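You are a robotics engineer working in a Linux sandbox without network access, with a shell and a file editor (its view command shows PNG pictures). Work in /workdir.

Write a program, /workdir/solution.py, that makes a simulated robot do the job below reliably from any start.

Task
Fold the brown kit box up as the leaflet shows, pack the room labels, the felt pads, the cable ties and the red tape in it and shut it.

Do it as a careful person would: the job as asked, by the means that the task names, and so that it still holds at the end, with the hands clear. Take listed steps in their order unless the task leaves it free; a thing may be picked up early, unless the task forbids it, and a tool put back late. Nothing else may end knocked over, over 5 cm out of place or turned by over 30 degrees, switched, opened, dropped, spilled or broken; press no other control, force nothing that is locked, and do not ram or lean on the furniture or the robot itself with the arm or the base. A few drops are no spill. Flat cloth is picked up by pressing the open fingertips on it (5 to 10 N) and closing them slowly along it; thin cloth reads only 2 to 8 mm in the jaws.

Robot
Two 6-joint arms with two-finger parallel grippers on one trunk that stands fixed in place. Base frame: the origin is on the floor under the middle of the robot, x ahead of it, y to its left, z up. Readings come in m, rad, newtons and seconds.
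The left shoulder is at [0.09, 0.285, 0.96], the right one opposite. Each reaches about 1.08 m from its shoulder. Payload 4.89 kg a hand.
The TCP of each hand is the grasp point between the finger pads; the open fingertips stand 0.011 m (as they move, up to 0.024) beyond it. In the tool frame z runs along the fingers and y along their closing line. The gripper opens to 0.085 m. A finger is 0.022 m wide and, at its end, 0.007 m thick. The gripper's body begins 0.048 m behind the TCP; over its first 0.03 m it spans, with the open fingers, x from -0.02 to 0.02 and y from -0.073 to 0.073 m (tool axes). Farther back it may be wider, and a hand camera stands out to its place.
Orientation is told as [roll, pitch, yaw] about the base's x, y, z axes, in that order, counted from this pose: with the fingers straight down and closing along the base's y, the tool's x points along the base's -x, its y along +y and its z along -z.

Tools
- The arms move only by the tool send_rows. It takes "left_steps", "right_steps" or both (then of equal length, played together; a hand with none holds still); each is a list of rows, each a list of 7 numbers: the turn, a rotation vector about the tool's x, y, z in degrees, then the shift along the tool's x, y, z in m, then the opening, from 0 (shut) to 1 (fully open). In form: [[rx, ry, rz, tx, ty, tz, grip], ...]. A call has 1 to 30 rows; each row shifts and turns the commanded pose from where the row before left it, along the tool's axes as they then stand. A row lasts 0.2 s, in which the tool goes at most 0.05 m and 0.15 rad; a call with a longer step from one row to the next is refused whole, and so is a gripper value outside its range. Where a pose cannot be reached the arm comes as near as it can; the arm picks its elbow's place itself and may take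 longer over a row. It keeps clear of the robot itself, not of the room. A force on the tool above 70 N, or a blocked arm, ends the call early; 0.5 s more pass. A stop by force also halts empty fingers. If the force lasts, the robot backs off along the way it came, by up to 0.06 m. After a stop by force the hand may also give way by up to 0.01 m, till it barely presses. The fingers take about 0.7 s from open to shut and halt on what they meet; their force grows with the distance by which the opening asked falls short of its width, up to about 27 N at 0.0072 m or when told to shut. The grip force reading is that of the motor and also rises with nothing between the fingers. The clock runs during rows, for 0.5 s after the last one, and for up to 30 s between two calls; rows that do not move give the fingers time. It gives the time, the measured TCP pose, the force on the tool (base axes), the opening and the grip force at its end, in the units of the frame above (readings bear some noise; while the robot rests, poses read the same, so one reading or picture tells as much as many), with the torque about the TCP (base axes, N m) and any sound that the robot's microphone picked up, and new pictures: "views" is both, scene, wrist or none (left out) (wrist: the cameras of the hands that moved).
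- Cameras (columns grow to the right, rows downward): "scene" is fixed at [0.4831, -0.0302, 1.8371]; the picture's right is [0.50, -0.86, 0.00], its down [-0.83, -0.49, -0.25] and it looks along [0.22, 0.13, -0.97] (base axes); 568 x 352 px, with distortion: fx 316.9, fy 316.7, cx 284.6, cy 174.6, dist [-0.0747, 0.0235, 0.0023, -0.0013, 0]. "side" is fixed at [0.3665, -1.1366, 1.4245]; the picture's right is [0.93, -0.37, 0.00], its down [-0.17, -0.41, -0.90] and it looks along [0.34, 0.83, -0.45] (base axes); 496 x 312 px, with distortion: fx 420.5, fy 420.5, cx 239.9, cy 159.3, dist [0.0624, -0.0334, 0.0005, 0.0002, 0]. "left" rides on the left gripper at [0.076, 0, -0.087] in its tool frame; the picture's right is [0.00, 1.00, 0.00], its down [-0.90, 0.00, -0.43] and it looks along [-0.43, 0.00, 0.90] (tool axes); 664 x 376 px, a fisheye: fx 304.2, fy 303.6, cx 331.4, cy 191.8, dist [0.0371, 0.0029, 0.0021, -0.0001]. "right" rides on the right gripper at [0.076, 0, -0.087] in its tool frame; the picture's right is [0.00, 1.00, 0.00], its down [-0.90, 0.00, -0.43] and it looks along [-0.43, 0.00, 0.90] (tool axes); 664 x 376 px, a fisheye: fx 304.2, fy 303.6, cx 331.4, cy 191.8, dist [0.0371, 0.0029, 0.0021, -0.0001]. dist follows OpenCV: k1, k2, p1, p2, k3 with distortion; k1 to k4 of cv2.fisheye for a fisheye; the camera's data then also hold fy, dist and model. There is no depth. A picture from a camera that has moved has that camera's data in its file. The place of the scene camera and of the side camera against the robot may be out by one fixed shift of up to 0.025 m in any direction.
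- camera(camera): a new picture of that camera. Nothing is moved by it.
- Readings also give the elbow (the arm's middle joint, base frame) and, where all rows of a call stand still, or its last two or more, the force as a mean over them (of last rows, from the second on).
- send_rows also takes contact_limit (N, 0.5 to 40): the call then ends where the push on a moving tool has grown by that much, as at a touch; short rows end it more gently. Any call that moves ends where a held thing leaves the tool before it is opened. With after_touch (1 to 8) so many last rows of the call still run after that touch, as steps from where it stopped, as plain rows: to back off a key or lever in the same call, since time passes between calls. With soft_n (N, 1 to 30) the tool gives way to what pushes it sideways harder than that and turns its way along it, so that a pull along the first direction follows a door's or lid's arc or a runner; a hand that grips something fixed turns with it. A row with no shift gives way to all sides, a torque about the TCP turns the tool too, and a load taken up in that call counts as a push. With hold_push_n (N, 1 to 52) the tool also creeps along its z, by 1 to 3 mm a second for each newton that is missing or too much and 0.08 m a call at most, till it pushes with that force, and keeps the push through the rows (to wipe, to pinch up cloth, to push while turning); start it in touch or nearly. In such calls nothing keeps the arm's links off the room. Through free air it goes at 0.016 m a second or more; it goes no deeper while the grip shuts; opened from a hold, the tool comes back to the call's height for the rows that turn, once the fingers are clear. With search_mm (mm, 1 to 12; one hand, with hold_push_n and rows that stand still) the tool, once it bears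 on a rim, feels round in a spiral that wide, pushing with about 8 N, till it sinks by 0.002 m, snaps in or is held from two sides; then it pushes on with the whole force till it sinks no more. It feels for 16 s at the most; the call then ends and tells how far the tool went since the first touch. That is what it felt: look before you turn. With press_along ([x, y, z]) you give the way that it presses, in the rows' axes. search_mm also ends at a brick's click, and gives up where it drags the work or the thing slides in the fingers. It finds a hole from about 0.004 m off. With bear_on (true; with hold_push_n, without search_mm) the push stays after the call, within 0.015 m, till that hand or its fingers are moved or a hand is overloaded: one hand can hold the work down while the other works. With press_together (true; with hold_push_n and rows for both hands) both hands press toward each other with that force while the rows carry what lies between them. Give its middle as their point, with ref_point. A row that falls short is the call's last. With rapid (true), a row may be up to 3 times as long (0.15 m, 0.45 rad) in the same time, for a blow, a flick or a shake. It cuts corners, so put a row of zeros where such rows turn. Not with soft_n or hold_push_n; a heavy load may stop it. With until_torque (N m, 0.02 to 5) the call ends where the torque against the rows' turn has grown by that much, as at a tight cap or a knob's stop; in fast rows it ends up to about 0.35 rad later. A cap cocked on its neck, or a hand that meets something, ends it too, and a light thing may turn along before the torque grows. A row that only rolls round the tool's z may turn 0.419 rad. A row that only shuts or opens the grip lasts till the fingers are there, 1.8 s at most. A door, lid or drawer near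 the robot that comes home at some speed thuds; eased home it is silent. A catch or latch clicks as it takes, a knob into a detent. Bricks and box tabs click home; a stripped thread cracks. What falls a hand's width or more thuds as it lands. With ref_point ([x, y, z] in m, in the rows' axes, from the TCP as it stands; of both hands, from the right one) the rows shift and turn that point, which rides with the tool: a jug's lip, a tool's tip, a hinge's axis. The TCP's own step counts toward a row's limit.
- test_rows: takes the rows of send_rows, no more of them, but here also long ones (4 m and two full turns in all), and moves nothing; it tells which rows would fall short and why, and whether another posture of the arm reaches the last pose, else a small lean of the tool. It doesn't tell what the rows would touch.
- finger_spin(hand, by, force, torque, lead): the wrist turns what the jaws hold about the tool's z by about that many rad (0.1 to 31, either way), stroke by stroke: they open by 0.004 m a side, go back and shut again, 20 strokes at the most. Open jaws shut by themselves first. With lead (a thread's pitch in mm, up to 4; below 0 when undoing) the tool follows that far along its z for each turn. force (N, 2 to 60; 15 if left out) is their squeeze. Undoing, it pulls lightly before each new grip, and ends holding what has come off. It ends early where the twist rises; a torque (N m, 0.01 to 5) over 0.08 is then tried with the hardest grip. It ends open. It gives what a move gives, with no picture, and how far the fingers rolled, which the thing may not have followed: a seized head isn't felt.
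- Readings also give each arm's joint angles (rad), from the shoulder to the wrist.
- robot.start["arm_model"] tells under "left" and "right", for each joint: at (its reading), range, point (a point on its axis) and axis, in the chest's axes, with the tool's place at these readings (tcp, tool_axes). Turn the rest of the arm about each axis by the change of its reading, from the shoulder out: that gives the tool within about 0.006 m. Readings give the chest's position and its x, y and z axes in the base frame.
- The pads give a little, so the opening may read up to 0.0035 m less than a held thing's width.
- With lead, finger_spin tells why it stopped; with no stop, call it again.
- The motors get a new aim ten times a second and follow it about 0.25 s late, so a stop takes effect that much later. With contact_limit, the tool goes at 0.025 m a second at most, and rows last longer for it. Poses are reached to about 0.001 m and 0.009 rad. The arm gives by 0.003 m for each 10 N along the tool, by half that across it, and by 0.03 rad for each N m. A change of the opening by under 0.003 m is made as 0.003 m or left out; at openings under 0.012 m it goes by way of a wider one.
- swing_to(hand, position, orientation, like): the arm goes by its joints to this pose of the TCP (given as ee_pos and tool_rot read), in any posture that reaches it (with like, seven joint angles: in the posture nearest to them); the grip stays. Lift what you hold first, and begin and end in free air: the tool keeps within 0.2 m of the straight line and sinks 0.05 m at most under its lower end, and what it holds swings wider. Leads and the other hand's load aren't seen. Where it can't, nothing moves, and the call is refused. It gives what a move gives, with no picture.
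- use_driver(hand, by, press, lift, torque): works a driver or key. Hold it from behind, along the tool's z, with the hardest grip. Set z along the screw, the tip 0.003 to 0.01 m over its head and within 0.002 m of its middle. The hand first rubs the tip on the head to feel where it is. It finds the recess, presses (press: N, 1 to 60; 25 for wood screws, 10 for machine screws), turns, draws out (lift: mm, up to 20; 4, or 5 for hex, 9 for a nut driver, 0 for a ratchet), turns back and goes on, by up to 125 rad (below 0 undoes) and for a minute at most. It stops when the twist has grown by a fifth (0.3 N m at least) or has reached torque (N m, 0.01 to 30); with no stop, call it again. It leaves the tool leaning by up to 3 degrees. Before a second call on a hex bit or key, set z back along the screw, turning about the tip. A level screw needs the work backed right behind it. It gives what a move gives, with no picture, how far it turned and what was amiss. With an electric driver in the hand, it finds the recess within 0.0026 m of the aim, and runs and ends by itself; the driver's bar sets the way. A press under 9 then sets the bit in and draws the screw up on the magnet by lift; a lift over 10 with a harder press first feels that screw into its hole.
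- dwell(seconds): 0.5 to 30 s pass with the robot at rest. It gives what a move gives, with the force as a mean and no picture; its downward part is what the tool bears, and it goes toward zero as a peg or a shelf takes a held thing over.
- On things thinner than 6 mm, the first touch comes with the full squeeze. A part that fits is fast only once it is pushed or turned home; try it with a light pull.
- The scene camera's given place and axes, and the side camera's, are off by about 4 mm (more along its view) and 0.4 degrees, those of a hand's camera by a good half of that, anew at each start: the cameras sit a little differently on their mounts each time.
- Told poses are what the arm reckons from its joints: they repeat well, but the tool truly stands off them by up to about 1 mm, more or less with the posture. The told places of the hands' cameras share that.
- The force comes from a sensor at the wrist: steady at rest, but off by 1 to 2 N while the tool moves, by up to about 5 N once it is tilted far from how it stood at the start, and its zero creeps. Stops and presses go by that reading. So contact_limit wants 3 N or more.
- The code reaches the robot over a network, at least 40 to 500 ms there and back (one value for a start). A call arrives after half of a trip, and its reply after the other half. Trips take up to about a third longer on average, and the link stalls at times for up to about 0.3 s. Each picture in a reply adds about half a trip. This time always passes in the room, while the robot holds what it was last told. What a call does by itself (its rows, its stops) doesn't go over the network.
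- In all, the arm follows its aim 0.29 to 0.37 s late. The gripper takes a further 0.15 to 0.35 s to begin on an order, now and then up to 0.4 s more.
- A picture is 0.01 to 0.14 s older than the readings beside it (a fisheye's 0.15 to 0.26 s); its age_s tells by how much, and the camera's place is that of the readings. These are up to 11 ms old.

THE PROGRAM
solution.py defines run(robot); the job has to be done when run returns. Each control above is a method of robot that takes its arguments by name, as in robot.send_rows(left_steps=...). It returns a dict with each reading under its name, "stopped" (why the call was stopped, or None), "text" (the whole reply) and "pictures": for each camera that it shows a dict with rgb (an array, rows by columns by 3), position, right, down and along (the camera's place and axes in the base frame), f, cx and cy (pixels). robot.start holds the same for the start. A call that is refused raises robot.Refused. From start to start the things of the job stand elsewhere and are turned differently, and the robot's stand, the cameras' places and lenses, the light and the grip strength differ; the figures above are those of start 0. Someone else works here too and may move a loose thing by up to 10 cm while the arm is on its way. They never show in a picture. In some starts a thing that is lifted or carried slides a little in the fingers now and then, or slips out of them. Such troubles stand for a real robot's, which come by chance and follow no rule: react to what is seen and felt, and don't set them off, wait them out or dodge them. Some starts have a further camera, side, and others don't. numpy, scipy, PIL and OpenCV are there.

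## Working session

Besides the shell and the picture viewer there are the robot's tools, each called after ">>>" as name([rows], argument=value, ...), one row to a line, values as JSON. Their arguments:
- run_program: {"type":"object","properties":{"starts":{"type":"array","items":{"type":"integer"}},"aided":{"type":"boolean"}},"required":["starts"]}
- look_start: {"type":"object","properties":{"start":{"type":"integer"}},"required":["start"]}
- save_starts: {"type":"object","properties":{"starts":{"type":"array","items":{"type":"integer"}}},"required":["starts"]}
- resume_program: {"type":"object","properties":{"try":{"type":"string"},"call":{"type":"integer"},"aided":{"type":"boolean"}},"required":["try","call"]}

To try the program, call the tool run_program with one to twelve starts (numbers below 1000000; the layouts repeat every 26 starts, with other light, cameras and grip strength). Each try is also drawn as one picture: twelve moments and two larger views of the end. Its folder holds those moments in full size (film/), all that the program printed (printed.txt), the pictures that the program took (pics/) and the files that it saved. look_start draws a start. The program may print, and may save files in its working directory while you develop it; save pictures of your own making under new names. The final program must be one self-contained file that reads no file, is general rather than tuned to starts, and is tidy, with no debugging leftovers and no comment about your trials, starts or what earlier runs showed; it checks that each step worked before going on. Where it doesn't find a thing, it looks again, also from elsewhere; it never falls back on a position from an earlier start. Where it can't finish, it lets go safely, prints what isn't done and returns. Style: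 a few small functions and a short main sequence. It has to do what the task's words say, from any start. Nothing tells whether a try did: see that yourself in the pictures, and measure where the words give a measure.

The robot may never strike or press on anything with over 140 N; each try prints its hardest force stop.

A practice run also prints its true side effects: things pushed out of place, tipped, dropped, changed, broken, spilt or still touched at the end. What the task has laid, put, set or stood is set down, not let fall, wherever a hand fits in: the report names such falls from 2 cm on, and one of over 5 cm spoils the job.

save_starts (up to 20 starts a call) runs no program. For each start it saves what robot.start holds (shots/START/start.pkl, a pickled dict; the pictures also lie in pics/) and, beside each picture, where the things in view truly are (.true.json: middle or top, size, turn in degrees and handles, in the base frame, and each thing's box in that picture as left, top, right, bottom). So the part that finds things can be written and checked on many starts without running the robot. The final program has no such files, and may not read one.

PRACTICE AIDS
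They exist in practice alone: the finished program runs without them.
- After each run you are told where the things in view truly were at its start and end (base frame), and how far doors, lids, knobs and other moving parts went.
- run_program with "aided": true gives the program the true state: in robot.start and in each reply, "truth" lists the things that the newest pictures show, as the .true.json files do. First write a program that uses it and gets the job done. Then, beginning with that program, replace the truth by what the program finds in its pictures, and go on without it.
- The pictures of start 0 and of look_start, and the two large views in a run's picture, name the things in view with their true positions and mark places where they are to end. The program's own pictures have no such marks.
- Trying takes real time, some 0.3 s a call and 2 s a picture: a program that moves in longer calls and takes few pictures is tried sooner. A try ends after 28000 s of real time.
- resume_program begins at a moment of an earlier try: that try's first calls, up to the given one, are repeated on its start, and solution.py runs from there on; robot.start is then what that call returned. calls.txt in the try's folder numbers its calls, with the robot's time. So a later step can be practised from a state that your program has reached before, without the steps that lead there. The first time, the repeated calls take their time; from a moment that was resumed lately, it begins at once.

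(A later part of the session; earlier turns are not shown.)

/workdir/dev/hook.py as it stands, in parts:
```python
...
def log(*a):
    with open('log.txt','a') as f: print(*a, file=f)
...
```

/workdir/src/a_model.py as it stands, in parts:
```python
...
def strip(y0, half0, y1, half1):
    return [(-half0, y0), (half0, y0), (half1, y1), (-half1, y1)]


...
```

>>> run_program(starts=[105,106,108,109,110,111,112,113], aided=true)

```text
start 105: the program ran to its end; ended at 777 s after 304 calls; force stops 0; side effects: none; picture: runs/045_start105/film.png
truly, at the start (base frame, m): brown kit box middle [0.831, 0.005, 0.741], turned 179.0 degrees; room labels middle [0.89, 0.394, 0.753], turned -89.0 degrees; brown kit box inside top [0.831, 0.004, 0.743], turned 179.0 degrees; felt pads middle [0.821, 0.341, 0.754], turned -97.0 degrees; cable ties middle [0.694, 0.386, 0.753], turned -90.0 degrees; red tape middle [0.762, 0.408, 0.753], turned -92.0 degrees; goods tray middle [0.794, 0.372, 0.746], turned -92.0 degrees; brown kit box right back ear middle [0.706, -0.106, 0.741], turned to 0.0 degrees (shut 90.0, open 0.0); brown kit box right side middle [0.707, 0.007, 0.741], turned to 0.0 degrees (shut 90.0, open 0.0); brown kit box right lid wing middle [0.715, -0.22, 0.741], turned to 0.0 degrees (shut 90.0, open 0.0); brown kit box right front ear middle [0.708, 0.119, 0.741], turned to -0.0 degrees (shut 90.0, open 0.0); brown kit box back wall middle [0.83, -0.109, 0.741], turned to -0.0 degrees (shut 90.0, open 0.0); brown kit box inner wall middle [0.833, 0.181, 0.741], turned to -0.0 degrees (shut 90.0, open 0.0); brown kit box lid middle [0.828, -0.218, 0.741], turned to 0.0 degrees (shut 90.0, open 0.0); brown kit box wall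 top middle [0.832, 0.151, 0.741], turned to -0.0 degrees (shut 90.0, open 0.0); brown kit box front wall middle [0.832, 0.12, 0.741], turned to -0.0 degrees (shut 90.0, open 0.0)
truly, at the end (base frame, m): brown kit box middle [0.718, -0.018, 0.741], turned -177.0 degrees; room labels middle [0.89, 0.394, 0.753], turned -89.0 degrees; brown kit box inside top [0.719, -0.02, 0.743], turned -177.0 degrees; felt pads middle [0.821, 0.341, 0.754], turned -97.0 degrees; cable ties middle [0.694, 0.386, 0.753], turned -90.0 degrees; red tape middle [0.762, 0.408, 0.753], turned -92.0 degrees; brown kit box back wall middle [0.724, -0.132, 0.744], turned to 4.3 degrees (shut 90.0, open 0.0); brown kit box right back ear middle [0.655, -0.105, 0.769], turned to 87.8 degrees (shut 90.0, open 0.0); brown kit box left back ear middle [0.79, -0.099, 0.769], turned to 86.8 degrees (shut 90.0, open 0.0); brown kit box right lid wing middle [0.616, -0.25, 0.751], turned to 0.3 degrees (shut 90.0, open 0.0); brown kit box lid middle [0.729, -0.241, 0.751], turned to -0.7 degrees (shut 90.0, open 0.0); brown kit box lid flap middle [0.734, -0.336, 0.774], turned to 49.5 degrees (shut 90.0, open 0.0); brown kit box left lid wing middle [0.821, -0.238, 0.772], turned to 90.3 degrees (shut 90.0, open 0.0); brown kit box right side middle [0.622, -0.023, 0.769], turned to 89.1 degrees (shut 90.0, open 0.0); brown kit box left side middle [0.815, -0.013, 0.769], turned to 89.1 degrees (shut 90.0, open 0.0); brown kit box wall top middle [0.714, 0.066, 0.797], turned to 88.1 degrees (shut 90.0, open 0.0)
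truly, parts that move: brown kit box right back ear turns from 90 (shut) to 0 (open) degrees: 0 at the start, -27.9 to 148 on the way, 87.8 at the end; brown kit box right side turns from 90 (shut) to 0 (open) degrees: 0 at the start, 0 to 146.7 on the way, 89.1 at the end; brown kit box right lid wing turns from 90 (shut) to 0 (open) degrees: 0 at the start, 0 to 5.3 on the way, 0.3 at the end; brown kit box right front ear turns from 90 (shut) to 0 (open) degrees: -0 at the start, -27.9 to 122.4 on the way, 89.6 at the end; brown kit box back wall turns from 90 (shut) to 0 (open) degrees: -0 at the start, -0.1 to 86.8 on the way, 4.3 at the end; brown kit box inner wall turns from 90 (shut) to 0 (open) degrees: -0 at the start, -0 to 123 on the way, 91.2 at the end; brown kit box lid turns from 90 (shut) to 0 (open) degrees: 0 at the start, -0.9 to 2.7 on the way, -0.7 at the end; brown kit box wall top turns from 90 (shut) to 0 (open) degrees: -0 at the start, -1.2 to 91.3 on the way, 88.1 at the end
fold ear right front: the right front ear did not stay in
fold wing right: the edge did not come up
fold wing right: the edge did not come up
fold wing right: the edge did not come up
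fold wing right: the edge did not come up
Not done: fold wing right, and the steps after it.

start 106: the program ran to its end; ended at 245 s after 112 calls; force stops 0; side effects: none; picture: runs/045_start106/film.png
truly, at the start (base frame, m): brown kit box middle [0.763, -0.087, 0.741], turned 165.0 degrees; room labels middle [0.864, 0.357, 0.753], turned -81.0 degrees; brown kit box inside top [0.762, -0.089, 0.743], turned 165.0 degrees; felt pads middle [0.803, 0.295, 0.754], turned -89.0 degrees; cable ties middle [0.672, 0.322, 0.753], turned -82.0 degrees; red tape middle [0.736, 0.353, 0.753], turned -84.0 degrees; brown kit box right back ear middle [0.613, -0.163, 0.741], turned to 0.0 degrees (shut 90.0, open 0.0); brown kit box right side middle [0.643, -0.054, 0.741], turned to 0.0 degrees (shut 90.0, open 0.0); brown kit box right front ear middle [0.673, 0.054, 0.741], turned to -0.0 degrees (shut 90.0, open 0.0); brown kit box right lid wing middle [0.593, -0.276, 0.741], turned to 0.0 degrees (shut 90.0, open 0.0); brown kit box back wall middle [0.732, -0.197, 0.741], turned to -0.0 degrees (shut 90.0, open 0.0); brown kit box lid middle [0.703, -0.302, 0.741], turned to 0.0 degrees (shut 90.0, open 0.0); brown kit box front wall middle [0.793, 0.023, 0.741], turned to -0.0 degrees (shut 90.0, open 0.0); goods tray middle [0.772, 0.322, 0.746], turned -84.0 degrees; brown kit box wall top middle [0.801, 0.053, 0.741], turned to -0.0 degrees (shut 90.0, open 0.0); brown kit box inner wall middle [0.809, 0.082, 0.741], turned to -0.0 degrees (shut 90.0, open 0.0)
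truly, at the end (base frame, m): brown kit box middle [0.736, -0.071, 0.742], turned 168.0 degrees; room labels middle [0.864, 0.357, 0.753], turned -81.0 degrees; brown kit box inside top [0.736, -0.073, 0.743], turned 168.0 degrees; felt pads middle [0.803, 0.295, 0.754], turned -89.0 degrees; cable ties middle [0.672, 0.322, 0.753], turned -82.0 degrees; red tape middle [0.736, 0.353, 0.753], turned -84.0 degrees; brown kit box front wall middle [0.759, 0.04, 0.742], turned to 0.5 degrees (shut 90.0, open 0.0); brown kit box wall top middle [0.765, 0.071, 0.742], turned to 0.0 degrees (shut 90.0, open 0.0); brown kit box inner wall middle [0.771, 0.1, 0.742], turned to -0.0 degrees (shut 90.0, open 0.0); brown kit box right side middle [0.614, -0.047, 0.742], turned to 0.2 degrees (shut 90.0, open 0.0); brown kit box right back ear middle [0.592, -0.157, 0.742], turned to 0.1 degrees (shut 90.0, open 0.0); brown kit box right front ear middle [0.637, 0.064, 0.742], turned to 0.2 degrees (shut 90.0, open 0.0); brown kit box left front ear middle [0.88, 0.014, 0.742], turned to 0.6 degrees (shut 90.0, open 0.0); brown kit box back wall middle [0.713, -0.183, 0.742], turned to -0.0 degrees (shut 90.0, open 0.0); brown kit box left side middle [0.858, -0.096, 0.742], turned to 0.1 degrees (shut 90.0, open 0.0); brown kit box right lid wing middle [0.58, -0.271, 0.742], turned to 0.0 degrees (shut 90.0, open 0.0)
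truly, parts that move: brown kit box right back ear turns from 90 (shut) to 0 (open) degrees: 0 at the start, 0 to 0.1 on the way, 0.1 at the end; brown kit box right side turns from 90 (shut) to 0 (open) degrees: 0 at the start, 0 to 8 on the way, 0.2 at the end; brown kit box right front ear turns from 90 (shut) to 0 (open) degrees: -0 at the start, -0 to 0.2 on the way, 0.2 at the end; brown kit box right lid wing turns from 90 (shut) to 0 (open) degrees: 0 at the start, 0 to 0 on the way, 0 at the end; brown kit box back wall turns from 90 (shut) to 0 (open) degrees: -0 at the start, -0.9 to -0 on the way, -0 at the end; brown kit box lid turns from 90 (shut) to 0 (open) degrees: 0 at the start, 0 to 0 on the way, -0 at the end; brown kit box front wall turns from 90 (shut) to 0 (open) degrees: -0 at the start, -0 to 0.7 on the way, 0.5 at the end; brown kit box wall top turns from 90 (shut) to 0 (open) degrees: -0 at the start, -0 to -0 on the way, 0 at the end
fold side right: the edge did not come up
fold side right: the edge did not come up
fold side right: the edge did not come up
fold side right: the edge did not come up
Not done: fold side right, and the steps after it.

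start 108: the program ran to its end; ended at 806 s after 287 calls; force stops 1, the hardest at 70 N; side effects: none; picture: runs/045_start108/film.png
truly, at the start (base frame, m): brown kit box middle [0.788, -0.102, 0.741], turned -156.0 degrees; room labels middle [0.889, 0.337, 0.753], turned -93.0 degrees; brown kit box inside top [0.789, -0.103, 0.743], turned -156.0 degrees; felt pads middle [0.816, 0.289, 0.754], turned -101.0 degrees; cable ties middle [0.693, 0.342, 0.753], turned -94.0 degrees; red tape middle [0.762, 0.36, 0.753], turned -96.0 degrees; brown kit box right front ear middle [0.629, -0.05, 0.741], turned to -0.0 degrees (shut 90.0, open 0.0)
truly, at the end (base frame, m): brown kit box middle [0.714, -0.032, 0.741], turned -179.0 degrees; room labels middle [0.889, 0.337, 0.753], turned -93.0 degrees; brown kit box inside top [0.714, -0.033, 0.743], turned -179.0 degrees; felt pads middle [0.816, 0.289, 0.754], turned -101.0 degrees; cable ties middle [0.693, 0.342, 0.753], turned -94.0 degrees; red tape middle [0.762, 0.36, 0.753], turned -96.0 degrees; brown kit box back wall middle [0.716, -0.146, 0.745], turned to 7.7 degrees (shut 90.0, open 0.0); brown kit box right back ear middle [0.648, -0.118, 0.769], turned to 86.7 degrees (shut 90.0, open 0.0); brown kit box left back ear middle [0.783, -0.115, 0.769], turned to 86.3 degrees (shut 90.0, open 0.0); brown kit box right lid wing middle [0.605, -0.26, 0.759], turned to 0.4 degrees (shut 90.0, open 0.0); brown kit box lid middle [0.718, -0.254, 0.758], turned to -0.9 degrees (shut 90.0, open 0.0); brown kit box lid flap middle [0.72, -0.348, 0.787], turned to 48.0 degrees (shut 90.0, open 0.0); brown kit box left lid wing middle [0.81, -0.253, 0.78], turned to 91.0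 degrees (shut 90.0, open 0.0); brown kit box right side middle [0.617, -0.034, 0.769], turned to 89.1 degrees (shut 90.0, open 0.0); brown kit box left side middle [0.811, -0.03, 0.769], turned to 89.1 degrees (shut 90.0, open 0.0); brown kit box wall top middle [0.712, 0.052, 0.797], turned to 87.4 degrees (shut 90.0, open 0.0)
truly, parts that move: brown kit box right front ear turns from 90 (shut) to 0 (open) degrees: -0 at the start, -26.2 to 147.2 on the way, 89.6 at the end; brown kit box inner wall turns from 90 (shut) to 0 (open) degrees: 0 at the start, 0 to 123.2 on the way, 91.8 at the end; brown kit box right back ear turns from 90 (shut) to 0 (open) degrees: 0 at the start, -26.1 to 147.2 on the way, 86.7 at the end; brown kit box right lid wing turns from 90 (shut) to 0 (open) degrees: 0 at the start, 0 to 8 on the way, 0.4 at the end; brown kit box right side turns from 90 (shut) to 0 (open) degrees: 0 at the start, 0 to 145.7 on the way, 89.1 at the end; brown kit box lid turns from 90 (shut) to 0 (open) degrees: 0 at the start, -2.5 to 5.4 on the way, -0.9 at the end; brown kit box back wall turns from 90 (shut) to 0 (open) degrees: -0 at the start, -0.4 to 86.4 on the way, 7.7 at the end; brown kit box lid flap turns from 90 (shut) to 0 (open) degrees: 0 at the start, 0 to 88 on the way, 48 at the end
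raise back wall: stopped in row 1 (left hand): the force on the tool passed its limit at 70 N (the readings are from after the stop); the commanded pose is now the measured one
fold wing right: the edge did not come up
fold wing right: the edge did not come up
fold wing right: the edge did not come up
fold wing right: the edge did not come up
Not done: fold wing right, and the steps after it.

start 109: the program ran to its end; ended at 799 s after 294 calls; force stops 0; side effects: none; picture: runs/045_start109/film.png
truly, at the start (base frame, m): brown kit box middle [0.816, 0.022, 0.741], turned -174.0 degrees; room labels middle [0.87, 0.344, 0.753], turned -86.0 degrees; brown kit box inside top [0.816, 0.02, 0.743], turned -174.0 degrees; felt pads middle [0.804, 0.287, 0.754], turned -94.0 degrees; cable ties middle [0.676, 0.324, 0.753], turned -87.0 degrees; red tape middle [0.742, 0.351, 0.753], turned -89.0 degrees; brown kit box right back ear middle [0.704, -0.103, 0.741], turned to 0.0 degrees (shut 90.0, open 0.0); brown kit box right side middle [0.692, 0.009, 0.741], turned to 0.0 degrees (shut 90.0, open 0.0); brown kit box right lid wing middle [0.727, -0.216, 0.741], turned to 0.0 degrees (shut 90.0, open 0.0); brown kit box right front ear middle [0.681, 0.121, 0.741], turned to -0.0 degrees (shut 90.0, open 0.0); brown kit box back wall middle [0.828, -0.092, 0.741], turned to -0.0 degrees (shut 90.0, open 0.0); brown kit box lid middle [0.839, -0.2, 0.741], turned to 0.0 degrees (shut 90.0, open 0.0); goods tray middle [0.776, 0.317, 0.746], turned -89.0 degrees; brown kit box front wall middle [0.804, 0.136, 0.741], turned to -0.0 degrees (shut 90.0, open 0.0); brown kit box wall top middle [0.801, 0.166, 0.741], turned to -0.0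 degrees (shut 90.0, open 0.0); brown kit box lid flap middle [0.85, -0.304, 0.741], turned to 0.0 degrees (shut 90.0, open 0.0)
truly, at the end (base frame, m): brown kit box middle [0.71, -0.04, 0.741], turned 180.0 degrees; room labels middle [0.672, -0.068, 0.752], turned -1.0 degrees; brown kit box inside top [0.71, -0.042, 0.743], turned 180.0 degrees; felt pads middle [0.749, -0.067, 0.753], turned -1.0 degrees; cable ties middle [0.672, -0.01, 0.752], turned -1.0 degrees; red tape middle [0.746, -0.007, 0.752], turned -151.0 degrees; brown kit box right lid wing middle [0.618, -0.043, 0.775], turned to 89.5 degrees (shut 90.0, open 0.0); brown kit box wall top middle [0.711, 0.043, 0.797], turned to 89.2 degrees (shut 90.0, open 0.0); brown kit box lid middle [0.71, -0.048, 0.796], turned to 92.4 degrees (shut 90.0, open 0.0); brown kit box right side middle [0.613, -0.04, 0.769], turned to 89.3 degrees (shut 90.0, open 0.0); brown kit box right front ear middle [0.643, 0.043, 0.769], turned to 89.6 degrees (shut 90.0, open 0.0); brown kit box lid flap middle [0.711, 0.035, 0.773], turned to 86.1 degrees (shut 90.0, open 0.0); brown kit box inner wall middle [0.711, 0.04, 0.77], turned to 91.2 degrees (shut 90.0, open 0.0); brown kit box front wall middle [0.711, 0.046, 0.769], turned to 89.5 degrees (shut 90.0, open 0.0); brown kit box right back ear middle [0.642, -0.123, 0.769], turned to 89.5 degrees (shut 90.0, open 0.0); brown kit box back wall middle [0.71, -0.128, 0.769], turned to 87.7 degrees (shut 90.0, open 0.0)
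truly, parts that move: brown kit box right back ear turns from 90 (shut) to 0 (open) degrees: 0 at the start, -26.9 to 145.4 on the way, 89.5 at the end; brown kit box right side turns from 90 (shut) to 0 (open) degrees: 0 at the start, 0 to 145.9 on the way, 89.3 at the end; brown kit box right lid wing turns from 90 (shut) to 0 (open) degrees: 0 at the start, 0 to 151.2 on the way, 89.5 at the end; brown kit box right front ear turns from 90 (shut) to 0 (open) degrees: -0 at the start, -26.9 to 145.2 on the way, 89.6 at the end; brown kit box back wall turns from 90 (shut) to 0 (open) degrees: -0 at the start, -0 to 90.5 on the way, 87.7 at the end; brown kit box lid turns from 90 (shut) to 0 (open) degrees: 0 at the start, -1.6 to 92.5 on the way, 92.4 at the end; brown kit box front wall turns from 90 (shut) to 0 (open) degrees: -0 at the start, -0.1 to 90.9 on the way, 89.5 at the end; brown kit box wall top turns from 90 (shut) to 0 (open) degrees: -0 at the start, -0 to 92.3 on the way, 89.2 at the end
The box is folded, packed and shut.

start 110: the program ran to its end; ended at 936 s after 377 calls; force stops 0; side effects: none; picture: runs/045_start110/film.png
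truly, at the start (base frame, m): brown kit box middle [0.823, -0.036, 0.741], turned 156.0 degrees; room labels middle [0.702, 0.484, 0.753], turned 11.0 degrees; brown kit box inside top [0.823, -0.037, 0.743], turned 156.0 degrees; felt pads middle [0.765, 0.425, 0.754], turned 3.0 degrees; cable ties middle [0.743, 0.293, 0.753], turned 10.0 degrees; red tape middle [0.709, 0.356, 0.753], turned 8.0 degrees; brown kit box right lid wing middle [0.628, -0.198, 0.741], turned to 0.0 degrees (shut 90.0, open 0.0); brown kit box right back ear middle [0.664, -0.089, 0.741], turned to 0.0 degrees (shut 90.0, open 0.0); goods tray middle [0.739, 0.393, 0.746], turned 8.0 degrees; brown kit box right side middle [0.71, 0.014, 0.741], turned to 0.0 degrees (shut 90.0, open 0.0); brown kit box lid middle [0.733, -0.24, 0.741], turned to 0.0 degrees (shut 90.0, open 0.0); brown kit box back wall middle [0.777, -0.141, 0.741], turned to -0.0 degrees (shut 90.0, open 0.0); brown kit box lid flap middle [0.691, -0.336, 0.741], turned to 0.0 degrees (shut 90.0, open 0.0); brown kit box right front ear middle [0.755, 0.117, 0.741], turned to -0.0 degrees (shut 90.0, open 0.0)
truly, at the end (base frame, m): brown kit box middle [0.724, -0.04, 0.741], turned 179.0 degrees; room labels middle [0.685, -0.069, 0.752], turned -1.0 degrees; brown kit box inside top [0.724, -0.042, 0.743], turned 179.0 degrees; felt pads middle [0.763, -0.068, 0.753], turned -1.0 degrees; cable ties middle [0.686, -0.011, 0.752], turned -1.0 degrees; red tape middle [0.761, -0.007, 0.752], turned -2.0 degrees; brown kit box right lid wing middle [0.632, -0.042, 0.775], turned to 89.7 degrees (shut 90.0, open 0.0); brown kit box wall top middle [0.726, 0.043, 0.797], turned to 88.8 degrees (shut 90.0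, open 0.0); brown kit box right side middle [0.628, -0.038, 0.769], turned to 89.3 degrees (shut 90.0, open 0.0); brown kit box lid middle [0.724, -0.047, 0.796], turned to 92.4 degrees (shut 90.0, open 0.0); brown kit box right front ear middle [0.659, 0.044, 0.769], turned to 89.6 degrees (shut 90.0, open 0.0); brown kit box lid flap middle [0.726, 0.035, 0.773], turned to 86.1 degrees (shut 90.0, open 0.0); brown kit box inner wall middle [0.726, 0.04, 0.77], turned to 91.6 degrees (shut 90.0, open 0.0); brown kit box front wall middle [0.726, 0.047, 0.769], turned to 89.5 degrees (shut 90.0, open 0.0); brown kit box right back ear middle [0.655, -0.122, 0.769], turned to 89.5 degrees (shut 90.0, open 0.0); brown kit box back wall middle [0.723, -0.128, 0.769], turned to 87.7 degrees (shut 90.0, open 0.0)
truly, parts that move: brown kit box right lid wing turns from 90 (shut) to 0 (open) degrees: 0 at the start, 0 to 151.7 on the way, 89.7 at the end; brown kit box right back ear turns from 90 (shut) to 0 (open) degrees: 0 at the start, -27.3 to 146.7 on the way, 89.5 at the end; brown kit box right side turns from 90 (shut) to 0 (open) degrees: 0 at the start, 0 to 146.1 on the way, 89.3 at the end; brown kit box lid turns from 90 (shut) to 0 (open) degrees: 0 at the start, -1.4 to 92.5 on the way, 92.4 at the end; brown kit box back wall turns from 90 (shut) to 0 (open) degrees: -0 at the start, -0.1 to 90.5 on the way, 87.7 at the end; brown kit box lid flap turns from 90 (shut) to 0 (open) degrees: 0 at the start, -0.9 to 99.7 on the way, 86.1 at the end; brown kit box right front ear turns from 90 (shut) to 0 (open) degrees: -0 at the start, -27.3 to 132.6 on the way, 89.6 at the end; brown kit box left lid wing turns from 90 (shut) to 0 (open) degrees: 0 at the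 start, 0 to 153 on the way, 90.4 at the end
roll front wall: the inner wall is not down
The box is folded, packed and shut.

start 111: the program ran to its end; ended at 1046 s after 372 calls; force stops 0; side effects: none; picture: runs/045_start111/film.png
truly, at the start (base frame, m): brown kit box middle [0.796, -0.054, 0.741], turned -175.0 degrees; room labels middle [0.878, 0.352, 0.753], turned -88.0 degrees; brown kit box inside top [0.796, -0.056, 0.743], turned -175.0 degrees; felt pads middle [0.81, 0.298, 0.754], turned -96.0 degrees; cable ties middle [0.683, 0.341, 0.753], turned -89.0 degrees; red tape middle [0.751, 0.364, 0.753], turned -91.0 degrees; brown kit box right side middle [0.673, -0.066, 0.741], turned to 0.0 degrees (shut 90.0, open 0.0); brown kit box right front ear middle [0.662, 0.047, 0.741], turned to -0.0 degrees (shut 90.0, open 0.0); brown kit box right back ear middle [0.683, -0.178, 0.741], turned to 0.0 degrees (shut 90.0, open 0.0); brown kit box front wall middle [0.786, 0.06, 0.741], turned to -0.0 degrees (shut 90.0, open 0.0); brown kit box wall top middle [0.783, 0.09, 0.741], turned to -0.0 degrees (shut 90.0, open 0.0); brown kit box back wall middle [0.807, -0.168, 0.741], turned to -0.0 degrees (shut 90.0, open 0.0); brown kit box inner wall middle [0.78, 0.121, 0.741], turned to -0.0 degrees (shut 90.0, open 0.0); brown kit box right lid wing middle [0.704, -0.29, 0.741], turned to 0.0 degrees (shut 90.0, open 0.0); goods tray middle [0.783, 0.329, 0.746], turned -91.0 degrees; brown kit box lid middle [0.817, -0.276, 0.741], turned to 0.0 degrees (shut 90.0, open 0.0)
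truly, at the end (base frame, m): brown kit box middle [0.709, -0.023, 0.741], turned -178.0 degrees; room labels middle [0.671, -0.053, 0.752], turned 2.0 degrees; brown kit box inside top [0.709, -0.024, 0.743], turned -178.0 degrees; felt pads middle [0.75, -0.049, 0.753], turned 2.0 degrees; cable ties middle [0.671, 0.004, 0.752], turned 2.0 degrees; red tape middle [0.743, 0.012, 0.752], turned -133.0 degrees; brown kit box right lid wing middle [0.617, -0.029, 0.775], turned to 91.5 degrees (shut 90.0, open 0.0); brown kit box right side middle [0.612, -0.026, 0.769], turned to 89.3 degrees (shut 90.0, open 0.0); brown kit box wall top middle [0.706, 0.061, 0.797], turned to 89.0 degrees (shut 90.0, open 0.0); brown kit box lid middle [0.709, -0.03, 0.796], turned to 92.4 degrees (shut 90.0, open 0.0); brown kit box right front ear middle [0.638, 0.058, 0.769], turned to 89.6 degrees (shut 90.0, open 0.0); brown kit box lid flap middle [0.706, 0.053, 0.773], turned to 86.1 degrees (shut 90.0, open 0.0); brown kit box inner wall middle [0.706, 0.058, 0.77], turned to 91.4 degrees (shut 90.0, open 0.0); brown kit box front wall middle [0.706, 0.064, 0.769], turned to 89.5 degrees (shut 90.0, open 0.0); brown kit box right back ear middle [0.644, -0.108, 0.769], turned to 89.5 degrees (shut 90.0, open 0.0); brown kit box back wall middle [0.712, -0.11, 0.769], turned to 87.7 degrees (shut 90.0, open 0.0)
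truly, parts that move: brown kit box right side turns from 90 (shut) to 0 (open) degrees: 0 at the start, 0 to 146.8 on the way, 89.3 at the end; brown kit box right front ear turns from 90 (shut) to 0 (open) degrees: -0 at the start, -27.9 to 146.1 on the way, 89.6 at the end; brown kit box right back ear turns from 90 (shut) to 0 (open) degrees: 0 at the start, -27.9 to 146 on the way, 89.5 at the end; brown kit box front wall turns from 90 (shut) to 0 (open) degrees: -0 at the start, -0.1 to 90.9 on the way, 89.5 at the end; brown kit box wall top turns from 90 (shut) to 0 (open) degrees: -0 at the start, -0.1 to 91.3 on the way, 89 at the end; brown kit box back wall turns from 90 (shut) to 0 (open) degrees: -0 at the start, -0.2 to 90.5 on the way, 87.7 at the end; brown kit box inner wall turns from 90 (shut) to 0 (open) degrees: -0 at the start, -0 to 123.1 on the way, 91.4 at the end; brown kit box right lid wing turns from 90 (shut) to 0 (open) degrees: 0 at the start, 0 to 153.9 on the way, 91.5 at the end
raise back wall: the edge did not come up
fold wing right: the edge did not come up
fold wing right: the edge did not come up
pack cable ties: the cable ties is not between the fingers
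The box is folded, packed and shut.

start 112: the program ran to its end; ended at 541 s after 200 calls; force stops 4, the hardest at 70 N; side effects: none; picture: runs/045_start112/film.png
truly, at the start (base frame, m): brown kit box middle [0.805, -0.023, 0.741], turned 165.0 degrees; room labels middle [0.895, 0.31, 0.753], turned -87.0 degrees; brown kit box inside top [0.804, -0.025, 0.743], turned 165.0 degrees; felt pads middle [0.828, 0.255, 0.754], turned -95.0 degrees; cable ties middle [0.7, 0.295, 0.753], turned -88.0 degrees; red tape middle [0.767, 0.32, 0.753], turned -90.0 degrees; brown kit box right back ear middle [0.655, -0.099, 0.741], turned to 0.0 degrees (shut 90.0, open 0.0); brown kit box right lid wing middle [0.635, -0.212, 0.741], turned to 0.0 degrees (shut 90.0, open 0.0); brown kit box right side middle [0.685, 0.01, 0.741], turned to 0.0 degrees (shut 90.0, open 0.0); brown kit box back wall middle [0.774, -0.133, 0.741], turned to -0.0 degrees (shut 90.0, open 0.0); goods tray middle [0.8, 0.285, 0.746], turned -90.0 degrees; brown kit box right front ear middle [0.715, 0.118, 0.741], turned to -0.0 degrees (shut 90.0, open 0.0); brown kit box lid middle [0.746, -0.239, 0.741], turned to 0.0 degrees (shut 90.0, open 0.0)
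truly, at the end (base frame, m): brown kit box middle [0.72, -0.04, 0.741], turned -180.0 degrees; room labels middle [0.895, 0.31, 0.753], turned -87.0 degrees; brown kit box inside top [0.72, -0.042, 0.743], turned -180.0 degrees; felt pads middle [0.828, 0.255, 0.754], turned -95.0 degrees; cable ties middle [0.7, 0.295, 0.753], turned -88.0 degrees; red tape middle [0.767, 0.32, 0.753], turned -90.0 degrees; brown kit box left back ear middle [0.792, -0.125, 0.773], turned to 85.7 degrees (shut 90.0, open 0.0); brown kit box right back ear middle [0.645, -0.127, 0.776], turned to 83.7 degrees (shut 90.0, open 0.0); brown kit box back wall middle [0.721, -0.154, 0.742], turned to 0.0 degrees (shut 90.0, open 0.0); brown kit box inner wall middle [0.719, 0.096, 0.81], turned to 37.2 degrees (shut 90.0, open 0.0); brown kit box wall top middle [0.719, 0.09, 0.781], turned to 1.5 degrees (shut 90.0, open 0.0); brown kit box left side middle [0.821, -0.039, 0.769], turned to 81.5 degrees (shut 90.0, open 0.0); brown kit box right side middle [0.616, -0.04, 0.768], turned to 74.4 degrees (shut 90.0, open 0.0); brown kit box front wall middle [0.719, 0.067, 0.76], turned to 42.5 degrees (shut 90.0, open 0.0); brown kit box left front ear middle [0.791, 0.046, 0.773], turned to 86.6 degrees (shut 90.0, open 0.0); brown kit box right front ear middle [0.643, 0.051, 0.776], turned to 73.1 degrees (shut 90.0, open 0.0)
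truly, parts that move: brown kit box right back ear turns from 90 (shut) to 0 (open) degrees: 0 at the start, -27.9 to 145.9 on the way, 83.7 at the end; brown kit box right lid wing turns from 90 (shut) to 0 (open) degrees: 0 at the start, 0 to 0 on the way, 0 at the end; brown kit box right side turns from 90 (shut) to 0 (open) degrees: 0 at the start, 0 to 146.7 on the way, 74.4 at the end; brown kit box back wall turns from 90 (shut) to 0 (open) degrees: -0 at the start, -0.7 to 7.4 on the way, 0 at the end; brown kit box right front ear turns from 90 (shut) to 0 (open) degrees: -0 at the start, -27.9 to 122.8 on the way, 73.1 at the end; brown kit box lid turns from 90 (shut) to 0 (open) degrees: 0 at the start, -0.3 to 0.2 on the way, -0.2 at the end; brown kit box inner wall turns from 90 (shut) to 0 (open) degrees: 0 at the start, 0 to 75.7 on the way, 37.2 at the end; brown kit box lid flap turns from 90 (shut) to 0 (open) degrees: 0 at the start, 0 to 0 on the way, 0 at the end
raise front wall: stopped in row 1 (right hand): the force on the tool passed its limit at 70 N (the readings are from after the stop); the commanded pose is now the measured one
raise front wall: stopped in row 1 (right hand): the force on the tool passed its limit at 70 N (the readings are from after the stop); the commanded pose is now the measured one
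raise front wall: stopped in row 1 (right hand): the force on the tool passed its limit at 70 N (the readings are from after the stop); the commanded pose is now the measured one
raise front wall: stopped in row 1 (right hand): the force on the tool passed its limit at 70 N (the readings are from after the stop); the commanded pose is now the measured one
Not done: raise front wall, and the steps after it.

start 113: the program ran to its end; ended at 93 s after 39 calls; force stops 0; side effects: none; picture: runs/045_start113/film.png
truly, at the start (base frame, m): brown kit box middle [0.829, -0.036, 0.741], turned 145.0 degrees; room labels middle [0.869, 0.396, 0.753], turned -90.0 degrees; brown kit box inside top [0.828, -0.037, 0.743], turned 145.0 degrees; felt pads middle [0.799, 0.345, 0.754], turned -98.0 degrees; cable ties middle [0.674, 0.392, 0.753], turned -91.0 degrees; red tape middle [0.742, 0.413, 0.753], turned -93.0 degrees; brown kit box right lid wing middle [0.606, -0.156, 0.741], turned to 0.0 degrees (shut 90.0, open 0.0); brown kit box right back ear middle [0.663, -0.057, 0.741], turned to 0.0 degrees (shut 90.0, open 0.0); brown kit box right side middle [0.727, 0.035, 0.741], turned to 0.0 degrees (shut 90.0, open 0.0); brown kit box lid middle [0.701, -0.219, 0.741], turned to 0.0 degrees (shut 90.0, open 0.0); brown kit box back wall middle [0.763, -0.129, 0.741], turned to -0.0 degrees (shut 90.0, open 0.0); brown kit box lid flap middle [0.641, -0.304, 0.741], turned to 0.0 degrees (shut 90.0, open 0.0); goods tray middle [0.773, 0.377, 0.746], turned -93.0 degrees; brown kit box right front ear middle [0.792, 0.128, 0.741], turned to -0.0 degrees (shut 90.0, open 0.0); brown kit box left lid wing middle [0.791, -0.287, 0.741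], turned to 0.0 degrees (shut 90.0, open 0.0); brown kit box left back ear middle [0.866, -0.199, 0.741], turned to 0.0 degrees (shut 90.0, open 0.0)
truly, at the end (base frame, m): brown kit box middle [0.829, -0.036, 0.742], turned 145.0 degrees; room labels middle [0.869, 0.396, 0.753], turned -90.0 degrees; brown kit box inside top [0.828, -0.037, 0.743], turned 145.0 degrees; felt pads middle [0.799, 0.345, 0.754], turned -98.0 degrees; cable ties middle [0.674, 0.392, 0.753], turned -91.0 degrees; red tape middle [0.742, 0.413, 0.753], turned -93.0 degrees; brown kit box front wall middle [0.894, 0.058, 0.742], turned to 0.0 degrees (shut 90.0, open 0.0); brown kit box wall top middle [0.912, 0.083, 0.742], turned to 0.0 degrees (shut 90.0, open 0.0); brown kit box inner wall middle [0.93, 0.108, 0.741], turned to 0.0 degrees (shut 90.0, open 0.0); brown kit box right front ear middle [0.792, 0.128, 0.742], turned to 0.0 degrees (shut 90.0, open 0.0); brown kit box right side middle [0.727, 0.035, 0.742], turned to -0.0 degrees (shut 90.0, open 0.0); brown kit box left back ear middle [0.866, -0.199, 0.742], turned to 0.0 degrees (shut 90.0, open 0.0); brown kit box left front ear middle [0.995, -0.015, 0.742], turned to 0.0 degrees (shut 90.0, open 0.0); brown kit box back wall middle [0.763, -0.129, 0.742], turned to -0.0 degrees (shut 90.0, open 0.0); brown kit box left side middle [0.93, -0.107, 0.742], turned to -0.0 degrees (shut 90.0, open 0.0); brown kit box left lid wing middle [0.791, -0.287, 0.742], turned to 0.0 degrees (shut 90.0, open 0.0)
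truly, parts that move: brown kit box right lid wing turns from 90 (shut) to 0 (open) degrees: 0 at the start, 0 to 0 on the way, 0 at the end; brown kit box right back ear turns from 90 (shut) to 0 (open) degrees: 0 at the start, 0 to 0 on the way, -0 at the end; brown kit box right side turns from 90 (shut) to 0 (open) degrees: 0 at the start, 0 to 0 on the way, -0 at the end; brown kit box lid turns from 90 (shut) to 0 (open) degrees: 0 at the start, 0 to 0 on the way, 0 at the end; brown kit box back wall turns from 90 (shut) to 0 (open) degrees: -0 at the start, -0 to -0 on the way, -0 at the end; brown kit box lid flap turns from 90 (shut) to 0 (open) degrees: 0 at the start, 0 to 0 on the way, 0 at the end; brown kit box right front ear turns from 90 (shut) to 0 (open) degrees: -0 at the start, -0 to -0 on the way, 0 at the end; brown kit box left lid wing turns from 90 (shut) to 0 (open) degrees: 0 at the start, 0 to 0 on the way, 0 at the end
fold side right: the left hand can't reach
fold side right: the left hand can't reach
fold side right: the left hand can't reach
fold side right: the left hand can't reach
Not done: fold side right, and the steps after it.
```

```bash
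cd /workdir && cat > dev/sm <<'E'
#!/bin/bash
# summary of the latest (or given) run: troubles and large errors only
cd /workdir; n=${1:-$(ls runs | tail -1 | cut -d_ -f1)}
for d in runs/${n}_*; do echo "== $d $(tail -1 $d/calls.txt)"; python3 - $d <<'P'
import sys,re
step=''
for l in open(sys.argv[1]+'/log.txt'):
    l=l.rstrip()
    if l.startswith('c'): step=l; continue
    m=re.search(r'err \[ *(\S+) +(\S+) +(\S+?) *\]',l)
    big=m and 'survey' not in step and (max(abs(float(m[1])),abs(float(m[2])))>2.5 or abs(float(m[3]))>1.5)
    if 'TROUBLE' in l or 'LOST' in l or big or ('!!' in l and 'held thing' not in l): print('  ',step,'|',l.strip()[:130])
P
done
E
chmod +x dev/sm; dev/sm
```

```text
== runs/045_start105 304 777.3 s send_rows
   c80 t248 fold_ear right front | TROUBLE c99 Trouble('the right front ear did not stay in')
   c234 t640 fold_wing right | TROUBLE c241 Trouble('the edge did not come up')
   c244 t661 fold_wing right | TROUBLE c261 Trouble('the edge did not come up')
   c264 t700 fold_wing right | TROUBLE c281 Trouble('the edge did not come up')
   c284 t738 fold_wing right | v37 r  err [ 2.7 -0.9 -0.4] BW=-4/4
   c284 t738 fold_wing right | TROUBLE c301 Trouble('the edge did not come up')
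== runs/045_start106 112 245.0 s send_rows
   c19 t53 fold_side right | TROUBLE c43 Trouble('the edge did not come up')
   c46 t112 fold_side right | TROUBLE c70 Trouble('the edge did not come up')
   c73 t171 fold_side right | TROUBLE c90 Trouble('the edge did not come up')
   c93 t209 fold_side right | TROUBLE c109 Trouble('the edge did not come up')
== runs/045_start108 287 805.6 s send_rows
   c38 t120 fold_side left | v12 r  err [-0.7 -2.8  0.2]
   c38 t120 fold_side left | v13 r  err [-1.  -2.7 -0.5] LS=88/87
   c64 t203 fold_ear right back | v14 r  err [-0.5 -2.8  0.4] RBE=87/87
   c72 t234 fold_ear left back | v15 r  err [-0.2 -2.6  0.4] LBE=89/87
   c150 t471 raise_back_wall | v22 r  err [-0.6 -4.3 -0.3]
   c150 t471 raise_back_wall | v23 r  err [-0.2 -4.  -0.3]
   c150 t471 raise_back_wall | !! c178 stopped in row 1 (left hand): the force on the tool passed i
   c150 t471 raise_back_wall | TROUBLE c178 Trouble('stopped in row 1 (left hand): the force on the tool passed its limit at 70 N (the readings are from after th
   c181 t550 raise_back_wall | v25 r  err [-0.2 -4.2 -0.4] BW=-7/5 LID=14/-1
   c217 t650 fold_wing right | TROUBLE c224 Trouble('the edge did not come up')
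   c227 t673 fold_wing right | v29 r  err [ 0.1 -2.6 -0.4] BW=-9/6 LID=12/0
   c227 t673 fold_wing right | TROUBLE c244 Trouble('the edge did not come up')
   c247 t717 fold_wing right | v30 r  err [-0.1 -2.9  0.3] BW=-3/7 LID=11/-1
   c247 t717 fold_wing right | v31 r  err [ 0.  -2.8  0.2] BW=-10/7 LID=13/0
   c247 t717 fold_wing right | TROUBLE c264 Trouble('the edge did not come up')
   c267 t761 fold_wing right | v32 r  err [ 0.  -3.1 -0.3] BW=-3/7 LID=12/-1
   c267 t761 fold_wing right | v33 r  err [ 0.9 -2.9 -0.4] BW=-10/7 LID=13/0
   c267 t761 fold_wing right | TROUBLE c284 Trouble('the edge did not come up')
== runs/045_start109 294 798.7 s camera
   c151 t431 raise_back_wall | v22 r  err [-1.5 -2.9  0.1]
   c151 t431 raise_back_wall | v23 r  err [-1.4 -3.1  0.1]
   c179 t497 fold_wing left | v25 r  err [-0.2  5.  -0.3] BW=-13/3 LID=19/0 FLAP=24/50 LW=92/90
   c190 t534 fold_wing right | v26 r  err [-0.4  5.9  0.2] BW=-13/3 LID=19/0 FLAP=22/50 RW=93/90
   c199 t568 fold_flap | v27 r  err [-0.2  4.4  0.2] BW=-14/3 LID=19/0 FLAP=40/60
== runs/045_start110 377 935.6 s camera
   c152 t424 roll_front_wall | TROUBLE c165 Trouble('the inner wall is not down')
   c232 t578 raise_back_wall | v28 r  err [ 1.7  3.  -0.1] LID=8/-0
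   c232 t578 raise_back_wall | v29 r  err [ 1.2  2.9 -0.2] LID=8/-0
== runs/045_start111 372 1046.1 s camera
   c151 t461 raise_back_wall | v22 r  err [-0.8 -7.   0.1] BW=6/0 LID=-12/-0 LBE=90/84
   c151 t461 raise_back_wall | v23 r  err [-0.8 -7.1  0.1] BW=-22/0 LID=26/-0 LW=16/0 LBE=90/84
   c151 t461 raise_back_wall | TROUBLE c165 Trouble('the edge did not come up')
   c168 t502 raise_back_wall | v24 r  err [-0.6 -6.7  0.2] BW=-22/0 LID=27/1 LW=35/0 LBE=90/84
   c168 t502 raise_back_wall | v25 r  err [-0.8 -7.   0.2] BW=-22/0 LID=27/1 LW=35/0 LBE=90/84
   c213 t635 fold_wing right | TROUBLE c220 Trouble('the edge did not come up')
   c223 t657 fold_wing right | TROUBLE c240 Trouble('the edge did not come up')
   c243 t700 fold_wing right | v32 r  err [0.7 5.1 0.4] BW=-16/4 LID=22/0 FLAP=23/50 LBE=90/84
   c243 t700 fold_wing right | v33 r  err [ 0.3  3.5 -0.1] BW=-16/4 LID=22/0 FLAP=25/50 RW=94/92 LBE=90/84
   c262 t757 fold_flap | v34 r  err [ 0.1  3.4 -0.1] BW=-16/4 LID=22/0 FLAP=39/58 LBE=90/84
   c262 t757 fold_flap | v35 r  err [ 0.1  3.3 -0.1] BW=-16/4 LID=21/0 FLAP=47/64 LBE=90/84
   c319 t918 pack cable ties | TROUBLE c324 Trouble('the cable ties is not between the fingers')
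== runs/045_start112 200 540.7 s send_rows
   c80 t249 fold_ear right front | v16 l  err [ 2.8 -0.9  0. ]
   c80 t249 fold_ear right front | v17 l  err [ 2.8 -1.4  0. ]
   c99 t303 fold_ear left front | v19 l  err [ 2.6 -1.1  0.4] RS=70/87 RFE=87/73
   c99 t303 fold_ear left front | v20 l  err [ 2.7 -1.1  0.4] RFE=87/73
   c99 t303 fold_ear left front | v21 l  err [ 3.2 -0.1  0.2] RFE=87/73 LFE=89/87
   c124 t371 raise_front_wall | !! c134 stopped in row 1 (right hand): the force on the tool passed
   c124 t371 raise_front_wall | TROUBLE c134 Trouble('stopped in row 1 (right hand): the force on the tool passed its limit at 70 N (the readings are from after t
   c137 t404 raise_front_wall | !! c155 stopped in row 1 (right hand): the force on the tool passed
   c137 t404 raise_front_wall | TROUBLE c155 Trouble('stopped in row 1 (right hand): the force on the tool passed its limit at 70 N (the readings are from after t
   c158 t450 raise_front_wall | !! c176 stopped in row 1 (right hand): the force on the tool passed
   c158 t450 raise_front_wall | TROUBLE c176 Trouble('stopped in row 1 (right hand): the force on the tool passed its limit at 70 N (the readings are from after t
   c179 t495 raise_front_wall | v27 l  err [ 2.8 -1.3  0.6] FW=-1/42 RFE=87/73
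   c179 t495 raise_front_wall | !! c197 stopped in row 1 (right hand): the force on the tool passed
   c179 t495 raise_front_wall | TROUBLE c197 Trouble('stopped in row 1 (right hand): the force on the tool passed its limit at 70 N (the readings are from after t
== runs/045_start113 39 92.7 s send_rows
   c19 t55 fold_side right | TROUBLE c22 Trouble("the left hand can't reach")
   c24 t70 fold_side right | TROUBLE c27 Trouble("the left hand can't reach")
   c29 t77 fold_side right | TROUBLE c32 Trouble("the left hand can't reach")
   c34 t85 fold_side right | TROUBLE c37 Trouble("the left hand can't reach")
```

```bash
cd /workdir && ls -ld --time-style=+%H:%M runs/04[2-5]* | awk '{print $6,$7}' | tr '\n' ' '; ls -l --time-style=+%H:%M solution.py; dev/mv 045_start105 196 262 'BW|LID|RW|FLAP' | grep -v "look\|bear_down\|leave" | cut -c1-130 | head -36
```

```text
18:24 runs/042_start0 18:29 runs/042_start14 18:46 runs/043_start0 19:01 runs/044_start0 19:30 runs/045_start105 19:16 runs/045_start106 19:30 runs/045_start108 19:29 runs/045_start109 19:34 runs/045_start110 19:36 runs/045_start111 19:23 runs/045_start112 19:12 runs/045_start113 -rw-r--r-- 1 agent agent 56984 19:08 solution.py
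c199 t552 l hold:656 e [0 0 1] F [-0.3 0.3 0.3] w0.0 g29 K2 719,-032,741 -180.0 0
c200 t554 l hold:657 e [0 -1 0] F [-1.3 -0.1 0.1] w0.0 g29 K2 719,-032,741 -180.0 0
c201 t556 l hold:659 e [0 0 0] F [0.3 0.1 1.6] w0.0 g30 K2 719,-032,741 -180.0 0
c207 t567 r lift:741 e [0 0 0] F [-0.4 0. 0.1] w85.2 g0 H36 K2 719,-032,741 -180.0 0
c208 t569 r lift:743 e [2 -6 2] F [-1.5 -18.8 4.8] w85.6 g1 H36 K2 719,-031,741 -180.0 0
c209 t570 r lift:744 e [1 -5 1] F [-0.5 -15.9 -0.1] w85.6 g1 H36 K2 719,-031,741 -180.0 0 LID=2 FLAP=6
c210 t573 r lift:746 e [1 -4 5] F [-1.4 -11.6 10.3] w85.6 g0 H36 K2 719,-031,741 -180.0 0 FLAP=56
c211 t574 r pinch:767 e [1 -1 4] F [-1.8 -4.1 8. ] w85.6 g0 H36 K2 719,-031,741 -180.0 0 FLAP=83
c212 t576 r pinch:768 e [0 0 1] F [-0.5 0.3 0.3] w85.2 g0 H36 K2 719,-031,741 -180.0 0 FLAP=40
c213 t580 r pinch:771 e [0 3 1] F [0.6 5.3 0.9] w2.8 g35 H36 K2 719,-031,741 -180.0 0 FLAP=88
c214 t584 r swing_wall:845 e [0 2 -5] F [-2.5 -1.1 -16.8] w3.2 g34 H37 K2 72,-031,741 -180.0 0 BW=87
c215 t589 r swing_wall:845 e [2 2 6] F [-2.1 4.2 0.8] w3.2 g35 H36 K2 72,-032,741 -179.0 0 BW=2 FLAP=87
c217 t593 l hold:656 e [1 0 0] F [0.1 -0.5 0.3] w0.0 g28 K2 723,-034,743 180.0 1 BW=2 FLAP=89
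c218 t595 l hold:657 e [0 0 1] F [-0.2 -0.3 0.8] w0.0 g29 K2 723,-034,743 180.0 1 BW=2 FLAP=89
c219 t596 l hold:659 e [0 0 0] F [-0.3 -0.9 2. ] w0.0 g30 K2 723,-034,745 180.0 3 BW=3 LID=3 FLAP=87
c223 t605 r raise_back_wall:923 e [0 1 3] F [-0.1 -0.6 -0.7] w54.8 g0 H37 K2 723,-034,745 180.0 3 BW=2 FLAP=50
c226 t612 r lift:741 e [0 -1 0] F [-0.6 -0.6 -0.2] w85.2 g0 H37 K2 723,-034,745 180.0 3 BW=2 FLAP=50
c227 t615 r lift:743 e [5 0 3] F [10.8 -0.2 2.7] w85.6 g1 H37 K2 723,-034,745 180.0 3 BW=2 FLAP=50
c228 t616 r lift:744 e [3 0 0] F [9.3 -0.2 -1.6] w85.6 g1 H38 K2 724,-034,745 180.0 3 BW=2 FLAP=50
c229 t618 r lift:746 e [3 0 4] F [7.5 -1.7 4.1] w85.6 g2 H38 K2 724,-034,746 180.0 3 BW=2 FLAP=50
c230 t623 r push_over:757 e [1 0 2] F [0.1 -1.3 4. ] w35.2 g1 H37 K2 724,-034,746 180.0 3 BW=2 FLAP=50
c232 t636 r push_over:762 e [0 0 0] F [-0.5 -0.2 -0.4] w34.8 g0 H37 K2 724,-034,746 180.0 3 BW=2 FLAP=50
c235 t646 r lift:741 e [0 0 0] F [-0.9 -0.6 -0.1] w85.2 g0 H38 K2 724,-034,746 180.0 3 BW=2 FLAP=50
c236 t648 r lift:743 e [-5 0 0] F [-14.1 -2.5 3. ] w86.8 g4 H37 K2 724,-034,746 180.0 3 BW=2 FLAP=50
c241 t656 r lift:744 e [-1 0 1] F [-0.7 0.4 -0.2] w85.2 g0 H38 K2 724,-034,746 -180.0 3 BW=3 FLAP=50
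c242 t657 r let_go:1133 e [0 0 0] F [-0.6 0.4 -0.3] w85.2 g0 H38 K2 724,-034,746 -180.0 3 BW=3 FLAP=50
c243 t659 r let_go:1134 e [0 0 0] F [-0.3 -0.2 -0.5] w85.2 g0 H39 K2 724,-034,746 -180.0 3 BW=3 FLAP=50
c244 t661 l let_go:1134 e [-1 -1 -21] F [-0.8 -1. -0.2] w0.0 g29 K2 721,-025,741 -180.0 0 BW=4 FLAP=50
c247 t669 l hold:656 e [-1 -2 -22] F [-0.3 -0.5 0.7] w0.0 g29 K2 721,-025,741 -180.0 0 BW=4 FLAP=50
c248 t671 l hold:657 e [1 0 0] F [-0.7 -0.5 0.1] w0.0 g29 K2 721,-025,741 -180.0 0 BW=4 FLAP=50
c249 t672 l hold:659 e [0 0 0] F [-1.3 -1.2 2.4] w0.0 g29 K2 721,-025,747 -180.0 4 BW=4 FLAP=50
c255 t685 r lift:741 e [-1 -1 0] F [-0.4 -0.3 0.1] w85.2 g0 H36 K2 721,-025,747 -180.0 4 BW=4 FLAP=50
c256 t687 r lift:743 e [-5 0 0] F [-17. -2.4 3.4] w86.8 g4 H35 K2 721,-025,747 -180.0 4 BW=4 FLAP=50
c261 t695 r lift:744 e [-1 -1 1] F [-0.6 -0.2 -0.3] w85.2 g0 H38 K2 72,-025,747 -179.0 3 BW=3 FLAP=50
c262 t696 r let_go:1133 e [0 0 0] F [-0.3 0. -0.7] w85.2 g0 H38 K2 72,-025,747 -179.0 3 BW=3 FLAP=50
```

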